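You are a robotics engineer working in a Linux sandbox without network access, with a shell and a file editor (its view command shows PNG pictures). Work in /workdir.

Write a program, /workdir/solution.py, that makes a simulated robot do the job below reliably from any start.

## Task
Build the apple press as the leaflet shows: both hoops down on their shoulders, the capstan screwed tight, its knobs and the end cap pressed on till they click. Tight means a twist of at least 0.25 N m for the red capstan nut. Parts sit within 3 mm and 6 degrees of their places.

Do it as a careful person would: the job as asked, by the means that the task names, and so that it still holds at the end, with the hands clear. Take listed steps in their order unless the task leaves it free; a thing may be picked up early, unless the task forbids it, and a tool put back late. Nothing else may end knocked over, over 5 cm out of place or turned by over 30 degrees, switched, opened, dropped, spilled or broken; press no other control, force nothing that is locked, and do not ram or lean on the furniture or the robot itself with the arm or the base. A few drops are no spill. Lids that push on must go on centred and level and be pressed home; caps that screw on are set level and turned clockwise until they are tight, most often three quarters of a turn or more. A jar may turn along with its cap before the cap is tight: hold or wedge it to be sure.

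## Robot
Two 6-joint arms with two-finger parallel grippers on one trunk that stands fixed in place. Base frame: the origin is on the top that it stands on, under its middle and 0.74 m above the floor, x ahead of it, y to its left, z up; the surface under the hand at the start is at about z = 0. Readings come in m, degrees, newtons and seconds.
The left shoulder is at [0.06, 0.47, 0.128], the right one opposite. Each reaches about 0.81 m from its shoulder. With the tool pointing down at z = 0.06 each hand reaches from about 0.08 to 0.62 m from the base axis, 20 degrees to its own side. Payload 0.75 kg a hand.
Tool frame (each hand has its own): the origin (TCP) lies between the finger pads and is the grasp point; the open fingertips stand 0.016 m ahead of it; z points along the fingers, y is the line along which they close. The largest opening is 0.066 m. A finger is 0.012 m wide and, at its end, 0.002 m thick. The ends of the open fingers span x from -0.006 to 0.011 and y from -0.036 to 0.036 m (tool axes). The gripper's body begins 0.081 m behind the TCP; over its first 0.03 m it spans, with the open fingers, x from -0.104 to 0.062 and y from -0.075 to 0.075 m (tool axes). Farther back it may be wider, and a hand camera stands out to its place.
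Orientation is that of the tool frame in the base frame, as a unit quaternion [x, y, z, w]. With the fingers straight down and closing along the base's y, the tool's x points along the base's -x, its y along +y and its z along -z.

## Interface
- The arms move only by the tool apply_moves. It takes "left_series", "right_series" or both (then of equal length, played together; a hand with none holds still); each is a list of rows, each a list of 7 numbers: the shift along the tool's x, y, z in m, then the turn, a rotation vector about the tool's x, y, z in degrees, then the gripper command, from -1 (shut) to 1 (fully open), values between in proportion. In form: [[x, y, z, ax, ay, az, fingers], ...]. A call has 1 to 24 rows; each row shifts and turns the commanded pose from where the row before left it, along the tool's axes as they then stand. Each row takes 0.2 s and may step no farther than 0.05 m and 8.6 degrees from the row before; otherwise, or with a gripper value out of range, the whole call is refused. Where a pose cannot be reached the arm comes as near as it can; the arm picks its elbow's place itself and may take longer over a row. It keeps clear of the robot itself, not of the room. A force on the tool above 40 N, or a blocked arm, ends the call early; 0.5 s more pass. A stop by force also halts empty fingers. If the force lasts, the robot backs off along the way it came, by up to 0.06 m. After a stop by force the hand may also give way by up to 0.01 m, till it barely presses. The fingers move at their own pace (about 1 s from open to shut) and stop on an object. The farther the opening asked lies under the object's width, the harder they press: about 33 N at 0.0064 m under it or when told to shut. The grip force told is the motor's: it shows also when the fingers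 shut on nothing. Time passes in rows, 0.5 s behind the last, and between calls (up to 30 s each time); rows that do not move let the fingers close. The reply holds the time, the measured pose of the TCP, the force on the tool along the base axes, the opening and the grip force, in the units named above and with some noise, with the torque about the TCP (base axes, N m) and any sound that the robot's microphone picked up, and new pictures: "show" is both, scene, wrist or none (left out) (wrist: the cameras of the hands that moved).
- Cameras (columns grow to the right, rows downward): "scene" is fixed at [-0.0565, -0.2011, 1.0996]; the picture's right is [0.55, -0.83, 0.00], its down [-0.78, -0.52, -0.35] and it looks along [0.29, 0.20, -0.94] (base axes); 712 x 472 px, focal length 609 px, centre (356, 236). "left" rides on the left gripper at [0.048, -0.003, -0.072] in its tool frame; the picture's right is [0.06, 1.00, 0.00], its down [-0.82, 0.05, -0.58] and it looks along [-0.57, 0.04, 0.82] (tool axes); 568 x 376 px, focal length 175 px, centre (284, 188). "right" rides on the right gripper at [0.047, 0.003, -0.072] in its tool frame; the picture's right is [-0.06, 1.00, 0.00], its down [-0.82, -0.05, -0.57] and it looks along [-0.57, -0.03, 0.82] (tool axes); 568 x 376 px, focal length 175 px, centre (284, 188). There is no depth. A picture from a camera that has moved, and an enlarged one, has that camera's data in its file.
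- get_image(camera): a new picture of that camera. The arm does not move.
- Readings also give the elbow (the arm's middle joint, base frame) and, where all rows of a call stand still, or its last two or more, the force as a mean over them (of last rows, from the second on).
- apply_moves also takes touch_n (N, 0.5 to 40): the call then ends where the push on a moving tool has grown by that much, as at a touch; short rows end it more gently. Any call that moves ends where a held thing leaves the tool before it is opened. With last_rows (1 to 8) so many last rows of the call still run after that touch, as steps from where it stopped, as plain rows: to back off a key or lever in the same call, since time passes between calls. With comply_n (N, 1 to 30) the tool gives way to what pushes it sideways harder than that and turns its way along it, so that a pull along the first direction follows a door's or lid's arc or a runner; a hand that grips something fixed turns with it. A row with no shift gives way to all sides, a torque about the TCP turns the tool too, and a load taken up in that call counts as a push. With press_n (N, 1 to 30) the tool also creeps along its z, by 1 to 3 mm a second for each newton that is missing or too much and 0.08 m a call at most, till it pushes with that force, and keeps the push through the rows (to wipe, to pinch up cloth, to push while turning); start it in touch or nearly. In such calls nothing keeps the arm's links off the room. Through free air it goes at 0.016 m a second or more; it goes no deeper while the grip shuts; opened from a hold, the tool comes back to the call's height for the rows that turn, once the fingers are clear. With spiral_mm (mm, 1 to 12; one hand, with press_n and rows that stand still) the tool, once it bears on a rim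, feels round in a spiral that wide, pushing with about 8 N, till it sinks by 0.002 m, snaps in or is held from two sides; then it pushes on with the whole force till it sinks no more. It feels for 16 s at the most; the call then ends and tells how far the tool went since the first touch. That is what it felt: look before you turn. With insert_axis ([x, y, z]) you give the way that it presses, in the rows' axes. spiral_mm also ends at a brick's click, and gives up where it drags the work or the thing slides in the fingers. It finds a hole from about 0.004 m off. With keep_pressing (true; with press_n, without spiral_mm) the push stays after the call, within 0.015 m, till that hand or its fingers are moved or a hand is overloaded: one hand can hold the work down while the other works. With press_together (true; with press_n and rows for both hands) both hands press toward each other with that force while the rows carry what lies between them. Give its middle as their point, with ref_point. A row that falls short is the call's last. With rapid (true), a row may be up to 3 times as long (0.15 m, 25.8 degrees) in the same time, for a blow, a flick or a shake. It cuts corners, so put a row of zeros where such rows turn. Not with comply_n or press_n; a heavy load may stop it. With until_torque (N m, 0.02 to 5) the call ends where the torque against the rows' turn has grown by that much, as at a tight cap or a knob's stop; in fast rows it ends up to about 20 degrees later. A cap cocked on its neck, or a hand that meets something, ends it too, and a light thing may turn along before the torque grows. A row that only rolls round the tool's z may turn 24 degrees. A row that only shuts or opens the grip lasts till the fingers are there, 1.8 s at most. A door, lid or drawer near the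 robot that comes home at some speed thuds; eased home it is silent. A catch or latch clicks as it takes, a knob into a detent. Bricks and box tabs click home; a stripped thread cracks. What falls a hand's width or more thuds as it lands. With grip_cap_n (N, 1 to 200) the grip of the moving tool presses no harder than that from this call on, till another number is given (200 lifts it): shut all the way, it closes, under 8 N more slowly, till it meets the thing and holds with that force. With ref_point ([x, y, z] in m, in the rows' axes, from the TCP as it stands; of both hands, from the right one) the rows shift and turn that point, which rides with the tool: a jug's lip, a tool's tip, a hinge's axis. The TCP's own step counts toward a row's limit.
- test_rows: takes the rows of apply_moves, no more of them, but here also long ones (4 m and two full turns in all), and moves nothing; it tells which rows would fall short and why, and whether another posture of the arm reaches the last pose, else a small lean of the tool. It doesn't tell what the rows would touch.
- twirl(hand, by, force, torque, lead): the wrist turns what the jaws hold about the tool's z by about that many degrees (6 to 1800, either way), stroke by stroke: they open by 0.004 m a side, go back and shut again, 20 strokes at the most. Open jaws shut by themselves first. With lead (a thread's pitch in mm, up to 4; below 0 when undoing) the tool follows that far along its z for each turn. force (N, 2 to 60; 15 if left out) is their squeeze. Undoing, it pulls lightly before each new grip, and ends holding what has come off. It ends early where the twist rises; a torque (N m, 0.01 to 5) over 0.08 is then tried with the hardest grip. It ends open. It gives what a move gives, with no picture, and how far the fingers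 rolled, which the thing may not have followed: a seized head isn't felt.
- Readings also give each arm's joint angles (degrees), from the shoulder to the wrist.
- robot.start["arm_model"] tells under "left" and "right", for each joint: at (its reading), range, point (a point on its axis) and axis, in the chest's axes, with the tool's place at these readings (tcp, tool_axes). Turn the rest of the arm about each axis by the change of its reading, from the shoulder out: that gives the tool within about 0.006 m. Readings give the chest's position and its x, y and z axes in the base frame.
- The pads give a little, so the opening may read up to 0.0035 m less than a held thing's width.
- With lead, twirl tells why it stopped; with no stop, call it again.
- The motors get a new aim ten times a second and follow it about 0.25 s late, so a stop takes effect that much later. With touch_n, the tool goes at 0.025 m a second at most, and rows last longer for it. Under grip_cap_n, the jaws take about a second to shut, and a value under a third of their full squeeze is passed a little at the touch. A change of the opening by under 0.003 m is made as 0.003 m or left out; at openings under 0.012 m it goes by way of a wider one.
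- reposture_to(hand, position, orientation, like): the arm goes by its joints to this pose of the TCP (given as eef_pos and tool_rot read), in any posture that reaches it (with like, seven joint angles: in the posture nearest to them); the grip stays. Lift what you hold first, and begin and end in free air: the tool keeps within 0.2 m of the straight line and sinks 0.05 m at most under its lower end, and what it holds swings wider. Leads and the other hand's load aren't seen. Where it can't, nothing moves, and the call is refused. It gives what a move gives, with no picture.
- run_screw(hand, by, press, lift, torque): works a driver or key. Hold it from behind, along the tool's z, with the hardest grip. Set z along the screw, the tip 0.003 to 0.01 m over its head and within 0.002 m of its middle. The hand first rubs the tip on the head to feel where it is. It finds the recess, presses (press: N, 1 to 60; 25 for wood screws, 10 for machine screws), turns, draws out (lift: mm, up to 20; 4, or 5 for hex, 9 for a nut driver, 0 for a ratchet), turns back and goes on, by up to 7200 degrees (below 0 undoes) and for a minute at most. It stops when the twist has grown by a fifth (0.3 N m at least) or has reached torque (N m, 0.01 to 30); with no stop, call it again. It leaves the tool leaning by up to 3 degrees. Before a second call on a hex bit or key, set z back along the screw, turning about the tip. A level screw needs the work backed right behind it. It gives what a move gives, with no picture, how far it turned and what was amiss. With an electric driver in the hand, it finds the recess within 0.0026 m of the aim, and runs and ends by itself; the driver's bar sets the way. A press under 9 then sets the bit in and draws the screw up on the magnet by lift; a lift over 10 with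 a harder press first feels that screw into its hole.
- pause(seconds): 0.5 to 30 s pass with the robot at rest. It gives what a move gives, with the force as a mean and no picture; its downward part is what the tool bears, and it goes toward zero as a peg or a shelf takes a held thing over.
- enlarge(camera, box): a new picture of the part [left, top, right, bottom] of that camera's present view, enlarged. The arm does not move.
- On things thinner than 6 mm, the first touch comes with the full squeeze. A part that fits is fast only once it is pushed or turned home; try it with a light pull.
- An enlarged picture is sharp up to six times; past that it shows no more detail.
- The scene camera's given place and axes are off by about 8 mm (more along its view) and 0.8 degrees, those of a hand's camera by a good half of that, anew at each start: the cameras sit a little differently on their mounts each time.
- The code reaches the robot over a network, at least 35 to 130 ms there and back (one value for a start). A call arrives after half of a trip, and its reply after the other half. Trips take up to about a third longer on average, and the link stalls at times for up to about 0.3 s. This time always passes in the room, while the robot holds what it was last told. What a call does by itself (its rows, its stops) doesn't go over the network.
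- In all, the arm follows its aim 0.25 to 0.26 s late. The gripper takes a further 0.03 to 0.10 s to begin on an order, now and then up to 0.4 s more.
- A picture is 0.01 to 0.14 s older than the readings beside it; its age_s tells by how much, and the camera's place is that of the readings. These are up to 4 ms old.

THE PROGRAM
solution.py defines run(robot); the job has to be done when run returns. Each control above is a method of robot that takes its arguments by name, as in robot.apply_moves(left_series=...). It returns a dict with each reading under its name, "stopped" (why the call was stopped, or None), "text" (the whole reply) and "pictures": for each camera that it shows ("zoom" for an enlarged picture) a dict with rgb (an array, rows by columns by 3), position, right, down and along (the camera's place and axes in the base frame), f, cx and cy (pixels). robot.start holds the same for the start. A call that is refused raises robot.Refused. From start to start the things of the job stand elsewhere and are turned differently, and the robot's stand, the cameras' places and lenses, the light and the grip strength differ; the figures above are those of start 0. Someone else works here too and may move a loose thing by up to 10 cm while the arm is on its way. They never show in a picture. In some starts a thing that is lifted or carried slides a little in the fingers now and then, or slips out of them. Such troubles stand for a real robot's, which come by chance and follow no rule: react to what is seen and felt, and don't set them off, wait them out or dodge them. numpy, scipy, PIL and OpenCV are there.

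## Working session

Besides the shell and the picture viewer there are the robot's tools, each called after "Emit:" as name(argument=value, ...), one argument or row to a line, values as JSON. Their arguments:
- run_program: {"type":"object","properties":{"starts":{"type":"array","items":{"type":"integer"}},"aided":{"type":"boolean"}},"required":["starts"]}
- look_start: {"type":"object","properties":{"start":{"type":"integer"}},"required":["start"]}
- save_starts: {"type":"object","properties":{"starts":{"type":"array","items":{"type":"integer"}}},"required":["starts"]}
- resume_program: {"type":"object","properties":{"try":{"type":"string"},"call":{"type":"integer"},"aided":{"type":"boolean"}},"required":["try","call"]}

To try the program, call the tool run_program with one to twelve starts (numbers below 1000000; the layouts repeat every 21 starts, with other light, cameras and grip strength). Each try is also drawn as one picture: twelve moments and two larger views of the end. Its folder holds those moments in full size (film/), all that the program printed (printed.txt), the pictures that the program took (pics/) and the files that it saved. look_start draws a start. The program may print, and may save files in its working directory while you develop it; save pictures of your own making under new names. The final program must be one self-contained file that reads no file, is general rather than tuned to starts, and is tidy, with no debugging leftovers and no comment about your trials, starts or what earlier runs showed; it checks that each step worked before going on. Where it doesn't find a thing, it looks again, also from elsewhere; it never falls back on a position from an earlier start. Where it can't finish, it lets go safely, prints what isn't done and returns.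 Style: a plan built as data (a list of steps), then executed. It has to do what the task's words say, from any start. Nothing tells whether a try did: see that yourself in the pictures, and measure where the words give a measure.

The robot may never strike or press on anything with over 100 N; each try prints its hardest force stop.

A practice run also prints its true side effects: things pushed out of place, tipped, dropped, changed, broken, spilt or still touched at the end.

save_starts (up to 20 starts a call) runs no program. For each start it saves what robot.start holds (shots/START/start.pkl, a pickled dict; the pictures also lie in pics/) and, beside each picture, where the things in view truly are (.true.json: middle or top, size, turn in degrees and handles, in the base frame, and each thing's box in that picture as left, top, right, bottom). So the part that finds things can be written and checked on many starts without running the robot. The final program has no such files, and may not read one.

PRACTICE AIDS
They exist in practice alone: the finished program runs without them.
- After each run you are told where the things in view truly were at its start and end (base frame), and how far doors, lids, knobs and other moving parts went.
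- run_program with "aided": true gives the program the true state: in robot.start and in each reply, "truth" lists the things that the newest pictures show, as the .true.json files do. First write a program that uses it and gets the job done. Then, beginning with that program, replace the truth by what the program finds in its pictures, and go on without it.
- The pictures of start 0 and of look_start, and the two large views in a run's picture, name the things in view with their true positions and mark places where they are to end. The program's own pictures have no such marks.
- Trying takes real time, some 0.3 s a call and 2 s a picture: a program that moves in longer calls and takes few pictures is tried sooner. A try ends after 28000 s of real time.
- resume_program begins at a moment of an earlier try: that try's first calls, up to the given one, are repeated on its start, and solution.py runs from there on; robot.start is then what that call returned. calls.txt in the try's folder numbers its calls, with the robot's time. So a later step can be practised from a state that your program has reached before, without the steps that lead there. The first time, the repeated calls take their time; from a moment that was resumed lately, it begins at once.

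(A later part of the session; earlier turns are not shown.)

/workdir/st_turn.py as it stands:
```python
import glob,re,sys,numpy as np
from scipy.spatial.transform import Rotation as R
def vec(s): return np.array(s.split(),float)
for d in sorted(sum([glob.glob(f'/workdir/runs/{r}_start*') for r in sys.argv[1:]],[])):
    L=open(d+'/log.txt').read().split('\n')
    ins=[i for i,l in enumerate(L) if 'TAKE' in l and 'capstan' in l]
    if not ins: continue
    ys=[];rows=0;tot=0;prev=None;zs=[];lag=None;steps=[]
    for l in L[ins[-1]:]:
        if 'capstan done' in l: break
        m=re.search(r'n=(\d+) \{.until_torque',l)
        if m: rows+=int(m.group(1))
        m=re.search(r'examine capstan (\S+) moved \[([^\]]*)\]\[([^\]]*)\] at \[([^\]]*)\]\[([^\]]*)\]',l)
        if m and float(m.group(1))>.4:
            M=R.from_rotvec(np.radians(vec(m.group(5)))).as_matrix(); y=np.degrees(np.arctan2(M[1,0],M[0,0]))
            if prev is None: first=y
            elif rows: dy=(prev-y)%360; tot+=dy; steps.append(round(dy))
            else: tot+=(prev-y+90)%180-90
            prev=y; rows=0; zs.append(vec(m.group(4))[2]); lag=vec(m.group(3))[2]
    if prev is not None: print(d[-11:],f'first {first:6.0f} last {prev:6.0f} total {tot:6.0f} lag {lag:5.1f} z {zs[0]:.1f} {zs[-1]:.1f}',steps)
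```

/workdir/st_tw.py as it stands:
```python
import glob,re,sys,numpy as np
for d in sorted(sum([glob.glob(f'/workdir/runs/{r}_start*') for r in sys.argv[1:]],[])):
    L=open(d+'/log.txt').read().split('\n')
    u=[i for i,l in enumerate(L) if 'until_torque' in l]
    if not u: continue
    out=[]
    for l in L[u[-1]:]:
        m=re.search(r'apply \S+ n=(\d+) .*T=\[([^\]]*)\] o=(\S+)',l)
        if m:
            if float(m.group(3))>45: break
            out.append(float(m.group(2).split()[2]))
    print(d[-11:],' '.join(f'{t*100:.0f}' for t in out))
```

Emit:
run_program(
  starts=[50,51,52,53,54,55,56,57,59,60,61,62],
)

```text
start 50: the program ran to its end; ended at 1462 s after 796 calls; force stops 0; side effects: none; picture: runs/053_start50/film.png
truly, at the start (base frame, m): red press pan middle [0.354, -0.038, 0.086], turned -87.0 degrees; oak stave middle [0.093, 0.292, 0.049], turned 178.0 degrees; oak stave middle [0.504, 0.086, 0.049], turned -107.0 degrees; oak stave middle [0.128, 0.025, 0.049], turned 130.0 degrees; oak stave middle [0.161, 0.169, 0.049], turned 5.0 degrees; oak stave middle [0.042, 0.17, 0.049], turned -79.0 degrees; oak stave middle [0.522, -0.024, 0.049], turned 68.0 degrees; oak stave middle [0.291, 0.17, 0.057], turned -90.0 degrees; oak stave middle [0.083, 0.239, 0.049], turned 52.0 degrees; steel drain plate middle [0.477, -0.256, 0.009], turned 93.0 degrees; black hoop middle [0.352, -0.375, 0.009], turned -89.0 degrees; silver hoop middle [0.471, 0.3, 0.007], turned -96.0 degrees; wooden press plate middle [0.333, -0.244, 0.014], turned -80.0 degrees; round beech block middle [0.418, 0.109, 0.014], turned 100.0 degrees; round beech block middle [0.516, 0.185, 0.014], turned -94.0 degrees; brass thrust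 washer middle [0.183, -0.128, 0.005], turned -69.0 degrees
truly, at the end (base frame, m): red press pan middle [0.354, -0.037, 0.086], turned -87.0 degrees; oak stave middle [0.327, -0.078, 0.075], turned 138.0 degrees; oak stave middle [0.419, -0.034, 0.075], turned -87.0 degrees; oak stave middle [0.405, -0.074, 0.075], turned -132.0 degrees; oak stave middle [0.401, 0.004, 0.075], turned -42.0 degrees; oak stave middle [0.367, -0.092, 0.075], turned -177.0 degrees; oak stave middle [0.323, 0.0, 0.075], turned 49.0 degrees; oak stave middle [0.361, 0.018, 0.075], turned 3.0 degrees; oak stave middle [0.309, -0.039, 0.075], turned 93.0 degrees; steel drain plate middle [0.364, -0.037, 0.035], turned 110.0 degrees; black hoop middle [0.363, -0.036, 0.067], turned -88.0 degrees; silver hoop middle [0.364, -0.036, 0.107], turned -65.0 degrees; wooden press plate middle [0.364, -0.036, 0.058], turned -107.0 degrees; round beech block middle [0.365, -0.037, 0.114], turned 60.0 degrees; round beech block middle [0.363, -0.037, 0.086], turned -149.0 degrees; brass thrust washer middle [0.364, -0.036, 0.132], turned -81.0 degrees
791 BUILT

start 51: the program ran to its end; ended at 1550 s after 878 calls; force stops 0; side effects: none; picture: runs/053_start51/film.png
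truly, at the start (base frame, m): red press pan middle [0.346, 0.075, 0.086], turned -88.0 degrees; oak stave middle [0.098, 0.149, 0.049], turned -129.0 degrees; oak stave middle [0.194, -0.003, 0.049], turned -161.0 degrees; oak stave middle [0.057, 0.229, 0.049], turned 162.0 degrees; oak stave middle [0.156, 0.242, 0.049], turned 4.0 degrees; oak stave middle [0.152, 0.111, 0.049], turned 164.0 degrees; oak stave middle [0.441, 0.25, 0.049], turned 71.0 degrees; oak stave middle [0.37, 0.404, 0.049], turned 56.0 degrees; oak stave middle [0.213, 0.079, 0.049], turned 83.0 degrees; steel drain plate middle [0.174, -0.113, 0.009], turned -71.0 degrees; black hoop middle [0.151, -0.27, 0.009], turned 113.0 degrees; silver hoop middle [0.516, 0.451, 0.007], turned 127.0 degrees; wooden press plate middle [0.469, -0.276, 0.014], turned -59.0 degrees; round beech block middle [0.361, 0.232, 0.014], turned -100.0 degrees; round beech block middle [0.506, 0.245, 0.014], turned 57.0 degrees; brass thrust washer middle [0.42, -0.148, 0.005], turned 61.0 degrees
truly, at the end (base frame, m): red press pan middle [0.346, 0.075, 0.086], turned -88.0 degrees; oak stave middle [0.397, 0.038, 0.075], turned -134.0 degrees; oak stave middle [0.411, 0.077, 0.075], turned -88.0 degrees; oak stave middle [0.301, 0.074, 0.075], turned 92.0 degrees; oak stave middle [0.394, 0.116, 0.075], turned -44.0 degrees; oak stave middle [0.358, 0.02, 0.075], turned -178.0 degrees; oak stave middle [0.318, 0.035, 0.075], turned 137.0 degrees; oak stave middle [0.355, 0.131, 0.075], turned 1.0 degrees; oak stave middle [0.316, 0.114, 0.075], turned 47.0 degrees; steel drain plate middle [0.356, 0.076, 0.035], turned -84.0 degrees; black hoop middle [0.356, 0.076, 0.067], turned 176.0 degrees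; silver hoop middle [0.355, 0.075, 0.107], turned 84.0 degrees; wooden press plate middle [0.356, 0.075, 0.058], turned 25.0 degrees; round beech block middle [0.357, 0.075, 0.114], turned -148.0 degrees; round beech block middle [0.356, 0.076, 0.086], turned 8.0 degrees; brass thrust washer middle [0.357, 0.075, 0.132], turned 24.0 degrees
228 stave 4: the stave slipped out of the fingers
530 washer: the washer slipped out of the fingers
873 BUILT

start 52: the program ran to its end; ended at 1548 s after 896 calls; force stops 0; side effects: none; picture: runs/053_start52/film.png
truly, at the start (base frame, m): red press pan middle [0.406, 0.067, 0.086], turned -99.0 degrees; oak stave middle [0.098, 0.321, 0.049], turned 61.0 degrees; oak stave middle [0.304, 0.477, 0.049], turned 88.0 degrees; oak stave middle [0.18, 0.148, 0.049], turned -51.0 degrees; oak stave middle [0.242, 0.423, 0.057], turned -79.0 degrees; oak stave middle [0.242, 0.023, 0.049], turned -130.0 degrees; oak stave middle [0.243, 0.17, 0.049], turned 97.0 degrees; oak stave middle [0.239, 0.102, 0.049], turned -60.0 degrees; steel drain plate middle [0.113, 0.005, 0.009], turned -74.0 degrees; black hoop middle [0.184, -0.304, 0.009], turned -147.0 degrees; silver hoop middle [0.388, 0.305, 0.007], turned -90.0 degrees; wooden press plate middle [0.459, -0.272, 0.014], turned 121.0 degrees; round beech block middle [0.398, -0.099, 0.014], turned -37.0 degrees; round beech block middle [0.505, 0.262, 0.014], turned -87.0 degrees; brass thrust washer middle [0.197, -0.041, 0.005], turned 178.0 degrees; red capstan nut middle [0.33, -0.225, 0.016], turned -86.0 degrees
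truly, at the end (base frame, m): red press pan middle [0.406, 0.067, 0.086], turned -100.0 degrees; oak stave middle [0.361, 0.074, 0.075], turned 80.0 degrees; oak stave middle [0.371, 0.033, 0.075], turned 125.0 degrees; oak stave middle [0.384, 0.11, 0.075], turned 35.0 degrees; oak stave middle [0.461, 0.097, 0.075], turned -54.0 degrees; oak stave middle [0.471, 0.055, 0.075], turned -100.0 degrees; oak stave middle [0.448, 0.02, 0.075], turned -145.0 degrees; oak stave middle [0.406, 0.011, 0.075], turned 170.0 degrees; oak stave middle [0.425, 0.119, 0.075], turned -10.0 degrees; black hoop middle [0.416, 0.064, 0.067], turned 141.0 degrees; silver hoop middle [0.415, 0.064, 0.107], turned -145.0 degrees; wooden press plate middle [0.416, 0.065, 0.058], turned 51.0 degrees; round beech block middle [0.416, 0.066, 0.114], turned -65.0 degrees; round beech block middle [0.417, 0.065, 0.086], turned -146.0 degrees; brass thrust washer middle [0.416, 0.066, 0.132], turned -151.0 degrees; red capstan nut middle [0.416, 0.065, 0.153], turned -176.0 degrees
891 BUILT

start 53: the program ran to its end; ended at 1845 s after 1050 calls; force stops 0; side effects: none; picture: runs/053_start53/film.png
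truly, at the start (base frame, m): red press pan middle [0.345, 0.01, 0.086], turned -90.0 degrees; oak stave middle [0.051, 0.348, 0.049], turned 52.0 degrees; oak stave middle [0.106, 0.013, 0.049], turned 108.0 degrees; oak stave middle [0.143, -0.094, 0.049], turned -8.0 degrees; oak stave middle [0.043, 0.14, 0.049], turned 101.0 degrees; oak stave middle [0.16, 0.206, 0.049], turned 160.0 degrees; oak stave middle [0.509, 0.069, 0.049], turned 52.0 degrees; oak stave middle [0.442, 0.268, 0.049], turned -74.0 degrees; oak stave middle [0.167, -0.029, 0.049], turned -116.0 degrees; steel drain plate middle [0.225, -0.164, 0.009], turned -82.0 degrees; black hoop middle [0.309, -0.311, 0.009], turned -76.0 degrees; silver hoop middle [0.488, 0.389, 0.007], turned -165.0 degrees; wooden press plate middle [0.344, -0.155, 0.014], turned -88.0 degrees; round beech block middle [0.402, 0.161, 0.014], turned 169.0 degrees; round beech block middle [0.45, -0.154, 0.014], turned 167.0 degrees; brass thrust washer middle [0.485, -0.023, 0.005], turned 115.0 degrees
truly, at the end (base frame, m): red press pan middle [0.345, 0.01, 0.086], turned -90.0 degrees; oak stave middle [0.394, 0.049, 0.075], turned -45.0 degrees; oak stave middle [0.316, 0.049, 0.075], turned 45.0 degrees; oak stave middle [0.355, -0.045, 0.075], turned 180.0 degrees; oak stave middle [0.3, 0.01, 0.075], turned 90.0 degrees; oak stave middle [0.41, 0.01, 0.075], turned -90.0 degrees; oak stave middle [0.316, -0.029, 0.075], turned 135.0 degrees; oak stave middle [0.355, 0.065, 0.075], turned 0.0 degrees; oak stave middle [0.394, -0.03, 0.075], turned -136.0 degrees; steel drain plate middle [0.354, 0.01, 0.035], turned -36.0 degrees; black hoop middle [0.356, 0.01, 0.067], turned -105.0 degrees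; silver hoop middle [0.354, 0.009, 0.107], turned 165.0 degrees; wooden press plate middle [0.356, 0.01, 0.058], turned -64.0 degrees; round beech block middle [0.354, 0.01, 0.114], turned -177.0 degrees; round beech block middle [0.355, 0.011, 0.086], turned 151.0 degrees; brass thrust washer middle [0.355, 0.01, 0.132], turned 70.0 degrees
197 stave 3: the stave slipped out of the fingers
372 stave 8: the stave slipped out of the fingers
506 press plate: the press plate slipped out of the fingers
1045 BUILT

start 54: the program ran to its end; ended at 1419 s after 786 calls; force stops 0; side effects: none; picture: runs/053_start54/film.png
truly, at the start (base frame, m): red press pan middle [0.326, -0.038, 0.086], turned -89.0 degrees; oak stave middle [0.378, 0.16, 0.049], turned 147.0 degrees; oak stave middle [0.202, 0.324, 0.049], turned -86.0 degrees; oak stave middle [0.157, 0.137, 0.049], turned -92.0 degrees; oak stave middle [0.094, 0.146, 0.049], turned 93.0 degrees; oak stave middle [0.443, 0.195, 0.049], turned 115.0 degrees; oak stave middle [0.511, -0.007, 0.049], turned 132.0 degrees; oak stave middle [0.134, 0.28, 0.049], turned -100.0 degrees; oak stave middle [0.074, -0.048, 0.049], turned -115.0 degrees; steel drain plate middle [0.218, -0.238, 0.009], turned -76.0 degrees; black hoop middle [0.257, -0.455, 0.009], turned -103.0 degrees; silver hoop middle [0.403, 0.298, 0.007], turned -83.0 degrees; wooden press plate middle [0.348, -0.224, 0.014], turned 80.0 degrees; round beech block middle [0.483, -0.11, 0.014], turned 63.0 degrees; round beech block middle [0.48, 0.12, 0.014], turned 30.0 degrees; brass thrust washer middle [0.494, -0.218, 0.005], turned 175.0 degrees
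truly, at the end (base frame, m): red press pan middle [0.326, -0.038, 0.086], turned -89.0 degrees; oak stave middle [0.375, 0.001, 0.075], turned -44.0 degrees; oak stave middle [0.392, -0.038, 0.075], turned -90.0 degrees; oak stave middle [0.337, -0.093, 0.075], turned -179.0 degrees; oak stave middle [0.297, 0.001, 0.075], turned 46.0 degrees; oak stave middle [0.297, -0.078, 0.075], turned 136.0 degrees; oak stave middle [0.281, -0.039, 0.075], turned 91.0 degrees; oak stave middle [0.336, 0.017, 0.075], turned 1.0 degrees; oak stave middle [0.376, -0.077, 0.075], turned -135.0 degrees; steel drain plate middle [0.336, -0.038, 0.035], turned -12.0 degrees; black hoop middle [0.337, -0.038, 0.067], turned -105.0 degrees; silver hoop middle [0.336, -0.037, 0.107], turned -157.0 degrees; wooden press plate middle [0.336, -0.038, 0.058], turned 144.0 degrees; round beech block middle [0.336, -0.038, 0.086], turned 111.0 degrees; round beech block middle [0.336, -0.038, 0.114], turned 1.0 degrees; brass thrust washer middle [0.336, -0.038, 0.132], turned -121.0 degrees
781 BUILT

start 55: the program ran to its end; ended at 1519 s after 835 calls; force stops 0; side effects: none; picture: runs/053_start55/film.png
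truly, at the start (base frame, m): red press pan middle [0.368, 0.048, 0.086], turned -95.0 degrees; oak stave middle [0.084, 0.222, 0.049], turned 84.0 degrees; oak stave middle [0.129, 0.209, 0.049], turned 18.0 degrees; oak stave middle [0.274, 0.446, 0.049], turned -120.0 degrees; oak stave middle [0.121, 0.156, 0.049], turned -73.0 degrees; oak stave middle [0.545, 0.34, 0.049], turned -147.0 degrees; oak stave middle [0.153, 0.265, 0.049], turned 30.0 degrees; oak stave middle [0.393, 0.484, 0.049], turned 63.0 degrees; oak stave middle [0.106, 0.334, 0.049], turned -105.0 degrees; steel drain plate middle [0.115, -0.092, 0.009], turned 55.0 degrees; black hoop middle [0.11, -0.239, 0.009], turned 95.0 degrees; silver hoop middle [0.405, 0.356, 0.007], turned -93.0 degrees; wooden press plate middle [0.321, -0.178, 0.014], turned -88.0 degrees; round beech block middle [0.365, 0.206, 0.014], turned -47.0 degrees; round beech block middle [0.455, 0.21, 0.014], turned -76.0 degrees; brass thrust washer middle [0.511, 0.034, 0.005], turned 178.0 degrees
truly, at the end (base frame, m): red press pan middle [0.37, 0.049, 0.086], turned -97.0 degrees; oak stave middle [0.373, -0.007, 0.075], turned 173.0 degrees; oak stave middle [0.337, 0.014, 0.075], turned 128.0 degrees; oak stave middle [0.325, 0.055, 0.075], turned 83.0 degrees; oak stave middle [0.414, 0.004, 0.075], turned -142.0 degrees; oak stave middle [0.346, 0.092, 0.075], turned 38.0 degrees; oak stave middle [0.435, 0.041, 0.075], turned -97.0 degrees; oak stave middle [0.387, 0.103, 0.075], turned -7.0 degrees; oak stave middle [0.424, 0.082, 0.075], turned -52.0 degrees; steel drain plate middle [0.38, 0.048, 0.035], turned 122.0 degrees; black hoop middle [0.38, 0.049, 0.067], turned 122.0 degrees;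 silver hoop middle [0.38, 0.047, 0.107], turned -143.0 degrees; wooden press plate middle [0.38, 0.048, 0.058], turned -128.0 degrees; round beech block middle [0.38, 0.047, 0.114], turned -99.0 degrees; round beech block middle [0.38, 0.047, 0.086], turned -125.0 degrees; brass thrust washer middle [0.381, 0.047, 0.132], turned -95.0 degrees
830 BUILT

start 56: the program ran to its end; ended at 1432 s after 826 calls; force stops 0; side effects: none; picture: runs/053_start56/film.png
truly, at the start (base frame, m): red press pan middle [0.332, 0.082, 0.086], turned -90.0 degrees; oak stave middle [0.155, 0.335, 0.049], turned -50.0 degrees; oak stave middle [0.192, 0.142, 0.049], turned -18.0 degrees; oak stave middle [0.382, 0.23, 0.049], turned -6.0 degrees; oak stave middle [0.146, -0.055, 0.049], turned 1.0 degrees; oak stave middle [0.09, 0.164, 0.049], turned 54.0 degrees; oak stave middle [0.295, 0.512, 0.049], turned 178.0 degrees; oak stave middle [0.147, 0.186, 0.049], turned 85.0 degrees; oak stave middle [0.068, 0.221, 0.049], turned 68.0 degrees; steel drain plate middle [0.243, -0.079, 0.009], turned -96.0 degrees; black hoop middle [0.284, -0.255, 0.009], turned -8.0 degrees; silver hoop middle [0.555, 0.381, 0.007], turned 94.0 degrees; wooden press plate middle [0.361, -0.102, 0.014], turned -86.0 degrees; round beech block middle [0.497, 0.033, 0.014], turned -38.0 degrees; round beech block middle [0.471, 0.248, 0.014], turned 31.0 degrees; brass thrust washer middle [0.475, -0.102, 0.005], turned 174.0 degrees
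truly, at the end (base frame, m): red press pan middle [0.332, 0.082, 0.086], turned -90.0 degrees; oak stave middle [0.342, 0.138, 0.075], turned 0.0 degrees; oak stave middle [0.397, 0.082, 0.075], turned -90.0 degrees; oak stave middle [0.381, 0.044, 0.075], turned -135.0 degrees; oak stave middle [0.287, 0.082, 0.075], turned 90.0 degrees; oak stave middle [0.303, 0.121, 0.075], turned 45.0 degrees; oak stave middle [0.342, 0.027, 0.075], turned -180.0 degrees; oak stave middle [0.381, 0.122, 0.075], turned -45.0 degrees; oak stave middle [0.303, 0.043, 0.075], turned 135.0 degrees; steel drain plate middle [0.342, 0.082, 0.035], turned -64.0 degrees; black hoop middle [0.343, 0.083, 0.067], turned 68.0 degrees; silver hoop middle [0.342, 0.082, 0.107], turned 22.0 degrees; wooden press plate middle [0.342, 0.083, 0.058], turned -111.0 degrees; round beech block middle [0.342, 0.083, 0.114], turned -53.0 degrees; round beech block middle [0.342, 0.082, 0.086], turned -20.0 degrees; brass thrust washer middle [0.343, 0.083, 0.132], turned -120.0 degrees
116 drain plate: the drain plate slipped out of the fingers
424 silver hoop: the silver hoop slipped out of the fingers
821 BUILT

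start 57: the program ran to its end; ended at 1507 s after 825 calls; force stops 0; side effects: none; picture: runs/053_start57/film.png
truly, at the start (base frame, m): red press pan middle [0.345, 0.06, 0.086], turned -90.0 degrees; oak stave middle [0.136, 0.302, 0.049], turned -163.0 degrees; oak stave middle [0.42, 0.202, 0.049], turned 177.0 degrees; oak stave middle [0.044, 0.265, 0.049], turned -164.0 degrees; oak stave middle [0.125, 0.161, 0.049], turned -80.0 degrees; oak stave middle [0.435, 0.365, 0.049], turned -119.0 degrees; oak stave middle [0.414, 0.31, 0.049], turned 145.0 degrees; oak stave middle [0.508, 0.095, 0.049], turned -136.0 degrees; oak stave middle [0.186, 0.449, 0.049], turned 123.0 degrees; steel drain plate middle [0.133, -0.123, 0.009], turned 8.0 degrees; black hoop middle [0.213, -0.271, 0.009], turned -173.0 degrees; silver hoop middle [0.389, 0.503, 0.007], turned 23.0 degrees; wooden press plate middle [0.34, -0.119, 0.014], turned 124.0 degrees; round beech block middle [0.2, 0.114, 0.014], turned -1.0 degrees; round beech block middle [0.488, 0.186, 0.014], turned 87.0 degrees; brass thrust washer middle [0.492, -0.034, 0.005], turned 41.0 degrees
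truly, at the end (base frame, m): red press pan middle [0.345, 0.06, 0.086], turned -90.0 degrees; oak stave middle [0.41, 0.06, 0.075], turned -90.0 degrees; oak stave middle [0.316, 0.099, 0.075], turned 45.0 degrees; oak stave middle [0.355, 0.115, 0.075], turned 0.0 degrees; oak stave middle [0.394, 0.021, 0.075], turned -136.0 degrees; oak stave middle [0.355, 0.005, 0.075], turned 179.0 degrees; oak stave middle [0.3, 0.06, 0.075], turned 90.0 degrees; oak stave middle [0.316, 0.021, 0.075], turned 135.0 degrees; oak stave middle [0.394, 0.099, 0.075], turned -45.0 degrees; steel drain plate middle [0.354, 0.06, 0.035], turned 49.0 degrees; black hoop middle [0.355, 0.061, 0.067], turned 142.0 degrees; silver hoop middle [0.354, 0.059, 0.107], turned -52.0 degrees; wooden press plate middle [0.355, 0.06, 0.058], turned 121.0 degrees; round beech block middle [0.355, 0.061, 0.086], turned 31.0 degrees; round beech block middle [0.354, 0.06, 0.114], turned 46.0 degrees; brass thrust washer middle [0.355, 0.06, 0.132], turned 44.0 degrees
450 lower block: the block slipped out of the fingers
820 BUILT

start 59: the program ran to its end; ended at 1430 s after 786 calls; force stops 0; side effects: none; picture: runs/053_start59/film.png
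truly, at the start (base frame, m): red press pan middle [0.334, -0.037, 0.086], turned -94.0 degrees; oak stave middle [0.425, 0.277, 0.049], turned 57.0 degrees; oak stave middle [0.364, 0.262, 0.049], turned -141.0 degrees; oak stave middle [0.481, 0.339, 0.049], turned 101.0 degrees; oak stave middle [0.145, 0.282, 0.049], turned 10.0 degrees; oak stave middle [0.096, 0.138, 0.049], turned 28.0 degrees; oak stave middle [0.089, 0.057, 0.049], turned -169.0 degrees; oak stave middle [0.148, 0.135, 0.049], turned 72.0 degrees; oak stave middle [0.478, -0.111, 0.049], turned 24.0 degrees; steel drain plate middle [0.095, -0.225, 0.009], turned -100.0 degrees; black hoop middle [0.26, -0.366, 0.009], turned 17.0 degrees; silver hoop middle [0.474, 0.178, 0.007], turned 92.0 degrees; wooden press plate middle [0.345, -0.204, 0.014], turned -69.0 degrees; round beech block middle [0.362, 0.154, 0.014], turned -74.0 degrees; round beech block middle [0.5, 0.033, 0.014], turned -108.0 degrees; brass thrust washer middle [0.444, -0.338, 0.005], turned 51.0 degrees
truly, at the end (base frame, m): red press pan middle [0.334, -0.037, 0.086], turned -94.0 degrees; oak stave middle [0.4, -0.041, 0.075], turned -94.0 degrees; oak stave middle [0.386, -0.002, 0.075], turned -49.0 degrees; oak stave middle [0.289, -0.033, 0.075], turned 86.0 degrees; oak stave middle [0.348, 0.018, 0.075], turned -4.0 degrees; oak stave middle [0.302, -0.074, 0.075], turned 130.0 degrees; oak stave middle [0.341, -0.092, 0.075], turned 176.0 degrees; oak stave middle [0.308, 0.005, 0.075], turned 41.0 degrees; oak stave middle [0.381, -0.079, 0.075], turned -139.0 degrees; steel drain plate middle [0.344, -0.038, 0.035], turned 179.0 degrees; black hoop middle [0.344, -0.038, 0.067], turned -17.0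 degrees; silver hoop middle [0.345, -0.037, 0.107], turned 106.0 degrees; wooden press plate middle [0.344, -0.038, 0.058], turned -104.0 degrees; round beech block middle [0.344, -0.038, 0.114], turned -140.0 degrees; round beech block middle [0.345, -0.037, 0.086], turned -84.0 degrees; brass thrust washer middle [0.345, -0.038, 0.132], turned 108.0 degrees
781 BUILT

start 60: the program ran to its end; ended at 1501 s after 854 calls; force stops 0; side effects: none; picture: runs/053_start60/film.png
truly, at the start (base frame, m): red press pan middle [0.347, -0.057, 0.086], turned -89.0 degrees; oak stave middle [0.377, 0.34, 0.049], turned -153.0 degrees; oak stave middle [0.472, 0.069, 0.049], turned 16.0 degrees; oak stave middle [0.179, -0.079, 0.049], turned 172.0 degrees; oak stave middle [0.073, 0.107, 0.049], turned 77.0 degrees; oak stave middle [0.109, 0.016, 0.049], turned -161.0 degrees; oak stave middle [0.201, 0.052, 0.049], turned -150.0 degrees; oak stave middle [0.166, 0.342, 0.049], turned -26.0 degrees; oak stave middle [0.148, 0.2, 0.049], turned -177.0 degrees; steel drain plate middle [0.271, -0.272, 0.009], turned 125.0 degrees; black hoop middle [0.302, -0.459, 0.009], turned 178.0 degrees; silver hoop middle [0.403, 0.219, 0.007], turned -84.0 degrees; wooden press plate middle [0.48, -0.219, 0.014], turned 102.0 degrees; round beech block middle [0.616, 0.221, 0.014], turned 91.0 degrees; round beech block middle [0.537, 0.201, 0.014], turned -59.0 degrees; brass thrust washer middle [0.385, -0.228, 0.005], turned -138.0 degrees
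truly, at the end (base frame, m): red press pan middle [0.347, -0.057, 0.086], turned -89.0 degrees; oak stave middle [0.318, -0.018, 0.075], turned 46.0 degrees; oak stave middle [0.319, -0.096, 0.075], turned 136.0 degrees; oak stave middle [0.413, -0.056, 0.075], turned -89.0 degrees; oak stave middle [0.357, -0.001, 0.075], turned 1.0 degrees; oak stave middle [0.397, -0.095, 0.075], turned -134.0 degrees; oak stave middle [0.358, -0.112, 0.075], turned -179.0 degrees; oak stave middle [0.396, -0.017, 0.075], turned -45.0 degrees; oak stave middle [0.302, -0.057, 0.075], turned 91.0 degrees; steel drain plate middle [0.357, -0.057, 0.035], turned -155.0 degrees; black hoop middle [0.357, -0.056, 0.067], turned -180.0 degrees; silver hoop middle [0.358, -0.055, 0.107], turned -36.0 degrees; wooden press plate middle [0.358, -0.056, 0.058], turned 80.0 degrees; round beech block middle [0.357, -0.057, 0.086], turned 27.0 degrees; round beech block middle [0.357, -0.057, 0.114], turned -107.0 degrees; brass thrust washer middle [0.357, -0.057, 0.132], turned -155.0 degrees
849 BUILT

start 61: the program ran to its end; ended at 1625 s after 984 calls; force stops 0; side effects: none; picture: runs/053_start61/film.png
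truly, at the start (base frame, m): red press pan middle [0.342, -0.041, 0.086], turned -90.0 degrees; oak stave middle [0.139, 0.041, 0.049], turned 29.0 degrees; oak stave middle [0.389, 0.126, 0.049], turned 155.0 degrees; oak stave middle [0.114, -0.005, 0.049], turned 4.0 degrees; oak stave middle [0.501, -0.05, 0.049], turned 130.0 degrees; oak stave middle [0.334, 0.095, 0.049], turned -25.0 degrees; oak stave middle [0.132, 0.181, 0.049], turned -1.0 degrees; oak stave middle [0.311, 0.341, 0.049], turned 113.0 degrees; oak stave middle [0.195, 0.372, 0.049], turned -150.0 degrees; steel drain plate middle [0.232, -0.215, 0.009], turned -72.0 degrees; black hoop middle [0.235, -0.37, 0.009], turned -101.0 degrees; silver hoop middle [0.462, 0.371, 0.007], turned -149.0 degrees; wooden press plate middle [0.351, -0.224, 0.014], turned -106.0 degrees; round beech block middle [0.452, 0.21, 0.014], turned -36.0 degrees; round beech block middle [0.515, 0.031, 0.014], turned 4.0 degrees; brass thrust washer middle [0.095, -0.163, 0.005], turned -145.0 degrees
truly, at the end (base frame, m): red press pan middle [0.341, -0.041, 0.086], turned -91.0 degrees; oak stave middle [0.39, -0.081, 0.075], turned -136.0 degrees; oak stave middle [0.313, -0.001, 0.075], turned 45.0 degrees; oak stave middle [0.351, -0.096, 0.075], turned 179.0 degrees; oak stave middle [0.391, -0.002, 0.075], turned -46.0 degrees; oak stave middle [0.353, 0.015, 0.075], turned -1.0 degrees; oak stave middle [0.407, -0.042, 0.075], turned -91.0 degrees; oak stave middle [0.296, -0.04, 0.075], turned 89.0 degrees; oak stave middle [0.312, -0.079, 0.075], turned 134.0 degrees; steel drain plate middle [0.352, -0.041, 0.035], turned -131.0 degrees; black hoop middle [0.351, -0.041, 0.067], turned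 -29.0 degrees; silver hoop middle [0.352, -0.04, 0.107], turned -158.0 degrees; wooden press plate middle [0.351, -0.041, 0.058], turned -43.0 degrees; round beech block middle [0.351, -0.04, 0.114], turned 1.0 degrees; round beech block middle [0.352, -0.042, 0.086], turned 0.0 degrees; brass thrust washer middle [0.351, -0.041, 0.132], turned 145.0 degrees
128 drain plate: the drain plate slipped out of the fingers
430 black hoop: the black hoop slipped out of the fingers
494 silver hoop: the silver hoop slipped out of the fingers
534 silver hoop: the silver hoop slipped out of the fingers
979 BUILT

start 62: the program ran to its end; ended at 812 s after 606 calls; force stops 0; side effects: ap stave4 is still touched; picture: runs/053_start62/film.png
truly, at the start (base frame, m): red press pan middle [0.399, -0.035, 0.086], turned -98.0 degrees; oak stave middle [0.105, 0.149, 0.049], turned -176.0 degrees; oak stave middle [0.189, -0.004, 0.049], turned -65.0 degrees; oak stave middle [0.241, -0.05, 0.049], turned -105.0 degrees; oak stave middle [0.21, 0.061, 0.049], turned -144.0 degrees; oak stave middle [0.244, 0.004, 0.049], turned 100.0 degrees; oak stave middle [0.499, 0.206, 0.049], turned 48.0 degrees; oak stave middle [0.105, 0.315, 0.049], turned -62.0 degrees; oak stave middle [0.157, 0.115, 0.049], turned 92.0 degrees; steel drain plate middle [0.198, -0.166, 0.009], turned -82.0 degrees; black hoop middle [0.309, -0.444, 0.009], turned 170.0 degrees; silver hoop middle [0.515, 0.323, 0.007], turned -6.0 degrees; wooden press plate middle [0.357, -0.246, 0.014], turned -62.0 degrees; round beech block middle [0.358, 0.113, 0.014], turned -80.0 degrees; round beech block middle [0.46, 0.142, 0.014], turned -77.0 degrees; brass thrust washer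 middle [0.48, -0.268, 0.005], turned -146.0 degrees
truly, at the end (base frame, m): red press pan middle [0.399, -0.035, 0.086], turned -98.0 degrees; oak stave middle [0.417, 0.018, 0.075], turned -8.0 degrees; oak stave middle [0.464, -0.044, 0.075], turned -97.0 degrees; oak stave middle [0.365, -0.07, 0.075], turned 127.0 degrees; oak stave middle [0.402, -0.091, 0.075], turned 173.0 degrees; oak stave middle [0.279, 0.015, 0.082], turned 91.0 degrees; oak stave middle [0.443, -0.08, 0.075], turned -143.0 degrees; oak stave middle [0.355, -0.029, 0.075], turned 82.0 degrees; oak stave middle [0.376, 0.008, 0.075], turned 37.0 degrees; steel drain plate middle [0.409, -0.036, 0.035], turned -75.0 degrees; black hoop middle [0.309, -0.444, 0.009], turned 170.0 degrees; silver hoop middle [0.515, 0.323, 0.007], turned -6.0 degrees; wooden press plate middle [0.357, -0.246, 0.014], turned -62.0 degrees; round beech block middle [0.358, 0.113, 0.014], turned -80.0 degrees; round beech block middle [0.46, 0.142, 0.014], turned -77.0 degrees; brass thrust washer middle [0.48, -0.268, 0.005], turned -146.0 degrees
188 stave 3: the fingers missed the stave
223 stave 3: the fingers missed the stave
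381 stave 7: the fingers missed the stave
414 stave 7: the fingers missed the stave
448 stave 7: the fingers missed the stave
481 stave 7: the fingers missed the stave
565 stave 8: the fingers missed the stave
599 stave 8: the stave lies badly in the hand
601 stave 8: there is no place to put the stave down
602 stave 8: there is no place to put the stave down
603 stave 8: there is no place to put the stave down
604 stave 8: there is no place to put the stave down
605 stave 8: there is no place to put the stave down
606 EXC Trouble('there is no place to put the stave down')
```

```bash
cd /workdir; python3 st_turn.py 053 | cut -c1-70; python3 st_tw.py 053 | awk '{printf "%s ...", $1; for(i=NF-9;i<=NF;i++) printf " %s",$i; print ""}'; grep -n "TAKE\|PRINT\|=====\|sight stave\|review" runs/053_start62/log.txt | cut -c1-230 | sed -n 1,200p | tail -95
```

```text
053_start50 first     75 last     30 total   2206 lag  14.9 z 147.1 13
053_start51 first    -60 last   -105 total   2205 lag  15.1 z 147.1 13
053_start52 first     60 last     17 total   2204 lag  72.7 z 147.3 13
053_start53 first     60 last     15 total   2206 lag  51.9 z 147.7 13
053_start54 first     60 last     15 total   2205 lag  54.2 z 148.6 13
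053_start55 first     60 last     12 total   2208 lag  48.2 z 147.7 13
053_start56 first     60 last     15 total   2205 lag  14.8 z 147.2 13
053_start57 first     60 last     15 total   2204 lag  16.4 z 147.5 13
053_start59 first     60 last     16 total   2205 lag  55.2 z 148.2 13
053_start60 first     45 last      0 total   2205 lag  40.0 z 147.8 13
053_start61 first     60 last     16 total   2204 lag  45.0 z 147.8 13
053_start50 ... 100 109 116 125 130 137 151 155 169 53
053_start51 ... 100 110 122 126 134 146 154 164 173 5
053_start52 ... -1 3 -2 5 0 -2 0 -1 -3 0
053_start53 ... 89 84 94 92 138 126 135 156 174 44
053_start54 ... 104 111 117 126 131 144 145 156 163 45
053_start55 ... 31 54 110 129 134 147 159 165 166 2
053_start56 ... 92 104 111 120 128 140 146 154 173 12
053_start57 ... 62 75 77 82 80 105 148 158 169 38
053_start59 ... 48 42 54 82 116 138 146 154 157 46
053_start60 ... 15 30 39 73 107 146 161 155 154 50
053_start61 ... 109 116 130 137 133 132 145 143 155 48
123:129 170s ===== drain plate done
124:129 170s TAKE right stave [201.15  60.94   0.  ][  0.     0.   -53.88] tool z [ 0.4   0.29 -0.87] w 0.011
133:136 190s review: lost [] new [] moved [1. 1. 1. 1. 3.] missing []
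134:137 190s sight stave 0.54 tool moved [ 0.2  -0.72  1.91] [0.88 1.1  0.02] thing [-0.21  1.09] -0.6
171:155 220s ===== stave 1 done
172:155 220s TAKE right stave [174.97 -14.4    0.  ][ 0.    0.   23.21] tool z [-0.2   0.46 -0.87] w 0.011
176:158 228s review: lost [] new [] moved [ 8.  8. 11.] missing []
177:159 228s sight stave 0.65 tool moved [0.12 0.07 1.01] [-0.48  0.05 -0.  ] thing [-0.16 -0.1 ] 0.0
220:180 265s ===== stave 2 done
221:180 265s TAKE right stave [227.47 -54.83   0.  ][  0.     0.   -15.57] tool z [ 0.05  0.17 -0.98] w 0.011
225:183 271s review: lost [] new [] moved [7. 3. 4.] missing []
226:184 271s sight stave 0.67 tool moved [ 0.5   0.16 -1.99] [0.23 0.69 0.02] thing [-0.71 -0.18] -0.3
233:188 278s PRINT stave 3: the fingers missed the stave
234:188 278s ===== clearing
241:211 287s review: lost [('stave', [239.0, -57.0, 49.0])] new [('stave', 0.8, [181.0, -42.0, 10.0])] moved [1. 0. 0. 0. 2. 0. 0. 0. 0. 0. 3. 9. 0. 0. 0.] missing []
242:211 287s TAKE right stave [249.86  -2.02   0.  ][  -0.     -0.   -170.46] tool z [ 0.03 -0.17 -0.98] w 0.011
247:215 297s review: lost [('stave', [240.0, -4.0, 49.0])] new [('stave', 0.54, [250.0, 6.0, 49.0])] moved [10. 11.] missing []
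248:215 297s TAKE right stave [259.28   7.62  -0.  ][  -0.     -0.   -170.34] tool z [ 0. -0. -1.] w 0.011
252:218 301s review: lost [] new [] moved [3. 2. 2.] missing []
253:219 301s sight stave 0.63 tool moved [-0.84 -1.26 -1.62] [ 1.86 -1.41  0.  ] thing [1.2  1.82] 0.0
260:223 308s PRINT stave 3: the fingers missed the stave
261:223 308s ===== clearing
269:247 318s review: lost [('stave', [251.0, 6.0, 49.0])] new [('stave', 0.83, [278.0, 5.0, 10.0])] moved [0. 0. 0. 0. 7. 0. 0. 0. 0. 0. 0. 0. 0. 0. 9.] missing []
270:247 318s TAKE left stave [502.85 191.65   0.  ][  0.     0.   137.86] tool z [ 0.23  0.25 -0.94] w 0.011
274:250 328s review: lost [] new [] moved [2. 3.] missing []
275:251 328s sight stave 0.56 tool moved [ 0.03 -0.12 -0.12] [ 0.16  0.05 -0.  ] thing [-0.04  0.18] 0.1
301:267 356s TAKE right stave [  89.87 -137.48    0.  ][ 0.  0. 30.] tool z [-0.25  0.43 -0.87] w 0.011
310:274 371s review: lost [] new [] moved [ 9. 11.  7.] missing []
311:275 371s sight stave 0.58 tool moved [-0.11  0.92 -1.99] [-0.29  0.33 -0.02] thing [ 0.19 -1.37] 0.3
349:293 402s ===== stave 3 done
350:293 402s TAKE right stave [162.79 108.19   0.  ][  -0.     -0.   -177.55] tool z [-0.02  0.5  -0.87] w 0.011
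354:296 409s review: lost [] new [] moved [10. 11.] missing []
355:297 409s sight stave 0.71 tool moved [ 0.34 -0.82  2.99] [-0.13  0.46 -0.02] thing [-0.49  1.22] 0.3
392:315 439s ===== stave 4 done
393:315 439s TAKE left stave [108.59 143.15   0.  ][  0.     0.   -86.23] tool z [-0.34 -0.02 -0.94] w 0.011
401:321 455s review: lost [] new [] moved [ 1.  7. 10.] missing []
402:322 455s sight stave 0.68 tool moved [-0.25  0.09 -1.08] [-0.32 -0.03  0.  ] thing [ 0.37 -0.14] -0.0
443:342 492s ===== stave 5 done
444:342 492s TAKE left stave [ 93.49 303.1    0.  ][ 0.    0.   27.69] tool z [-0.16  0.3  -0.94] w 0.011
448:345 498s review: lost [] new [] moved [3.] missing []
449:346 498s sight stave 0.77 tool moved [-0.12  0.06 -1.76] [-0.09 -0.23 -0.  ] thing [ 0.18 -0.09] 0.0
495:369 538s ===== stave 6 done
496:369 538s TAKE right stave [239.65 -54.12   0.  ][-11.45 -89.47 -11.45] tool z [ 0.33 -0.09 -0.94] w 0.032100000000000004
505:376 553s review: lost [] new [] moved [12.] missing []
506:377 553s sight stave 0.74 tool moved [ 0.23 -0.19 -0.65] [ 0.31  0.01 -0.  ] thing [-0.33  0.25] -0.0
513:381 561s PRINT stave 7: the fingers missed the stave
514:381 561s ===== clearing
522:405 571s review: lost [] new [] moved [0. 0. 1. 0. 3. 0. 0. 0. 0. 3. 9. 0.] missing []
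523:405 571s TAKE right stave [229.49 -53.93   0.  ][-14.71 -89.12 -14.71] tool z [ 0.16 -0.06 -0.98] w 0.032100000000000004
528:409 583s review: lost [] new [] moved [6. 9.] missing []
529:410 583s sight stave 0.65 tool moved [ 0.21 -0.01 -2.82] [0.07 0.36 0.  ] thing [-0.3   0.02] -0.0
536:414 591s PRINT stave 7: the fingers missed the stave
537:414 591s ===== clearing
545:438 602s review: lost [] new [] moved [0. 0. 0. 0. 6. 0. 0. 0. 0. 0. 9. 0.] missing []
546:438 602s TAKE right stave [229.5  -53.94   0.  ][-14.72 -89.12 -14.72] tool z [ 0.32 -0.11 -0.94] w 0.032100000000000004
551:442 613s review: lost [] new [] moved [10.] missing []
552:443 613s sight stave 0.75 tool moved [ 0.25 -0.22 -0.76] [ 0.43  0.03 -0.  ] thing [-0.35  0.35] 0.0
561:448 622s PRINT stave 7: the fingers missed the stave
562:448 622s ===== clearing
570:472 632s review: lost [] new [] moved [0. 0. 0. 0. 0. 0. 0. 0. 0. 0. 9. 0.] missing []
571:472 632s TAKE right stave [230.29 -52.52   0.  ][-15.55 -89.02 -15.55] tool z [ 0.16 -0.06 -0.98] w 0.032100000000000004
576:476 644s review: lost [] new [] moved [6. 9.] missing []
577:477 644s sight stave 0.62 tool moved [ 0.17  0.04 -2.6 ] [0.05 0.32 0.  ] thing [-0.24 -0.05] 0.0
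584:481 651s PRINT stave 7: the fingers missed the stave
585:481 651s ===== clearing
593:505 663s review: lost [] new [] moved [0. 0. 0. 0. 6. 0. 0. 0. 0. 0. 9. 0.] missing []
594:505 663s TAKE left stave [230.31 -52.53   0.  ][-15.55 -89.02 -15.55] tool z [ 0.47 -0.17 -0.87] w 0.032100000000000004
599:509 675s review: lost [] new [] moved [1.] missing []
600:510 675s sight stave 0.76 tool moved [-0.29  0.08 -0.42] [-0.18 -0.68  0.  ] thing [ 0.41 -0.14] -0.0
621:523 700s TAKE left stave [120.24 285.35   0.  ][  -0.   -0. -120.] tool z [ 0.43 -0.25 -0.87] w 0.011
625:526 706s review: lost [] new [] moved [2. 2.] missing []
626:527 706s sight stave 0.57 tool moved [ 0.42 -0.3  -1.89] [ 0.09 -0.18  0.01] thing [-0.58  0.41] -0.2
677:552 746s ===== stave 7 done
678:552 746s TAKE right stave [229.53   4.29  -0.  ][-126.77   -1.12 -126.77] tool z [ 0.64  0.01 -0.77] w 0.032100000000000004
687:559 764s review: lost [] new [] moved [5. 5.] missing []
688:560 764s sight stave 0.72 tool moved [ 0.15 -0.   -2.22] [ 0.   -0.41 -0.  ] thing [-0.21 -0.  ] 0.0
696:565 771s PRINT stave 8: the fingers missed the stave
697:565 771s ===== clearing
705:589 784s review: lost [] new [] moved [0. 5. 2. 0. 0. 0. 0. 0. 0. 0. 4.] missing []
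706:589 784s TAKE left stave [229.54   4.3   -0.  ][-126.78   -1.11 -126.78] tool z [ 0.64  0.01 -0.77] w 0.032100000000000004
711:593 796s review: lost [] new [] moved [1. 0.] missing []
712:594 796s sight stave 0.76 tool moved [ 0.01  0.02 -0.1 ] [-0.02 -0.06 -0.  ] thing [-0.02 -0.04] 0.0
721:599 804s PRINT stave 8: the stave lies badly in the hand
722:599 804s ===== clearing
726:601 807s PRINT stave 8: there is no place to put the stave down
727:601 807s ===== clearing
729:602 808s PRINT stave 8: there is no place to put the stave down
730:602 808s ===== clearing
732:603 809s PRINT stave 8: there is no place to put the stave down
733:603 809s ===== clearing
735:604 810s PRINT stave 8: there is no place to put the stave down
736:604 810s ===== clearing
738:605 811s PRINT stave 8: there is no place to put the stave down
739:605 811s ===== clearing
768:606 812s PRINT EXC Trouble('there is no place to put the stave down')
```

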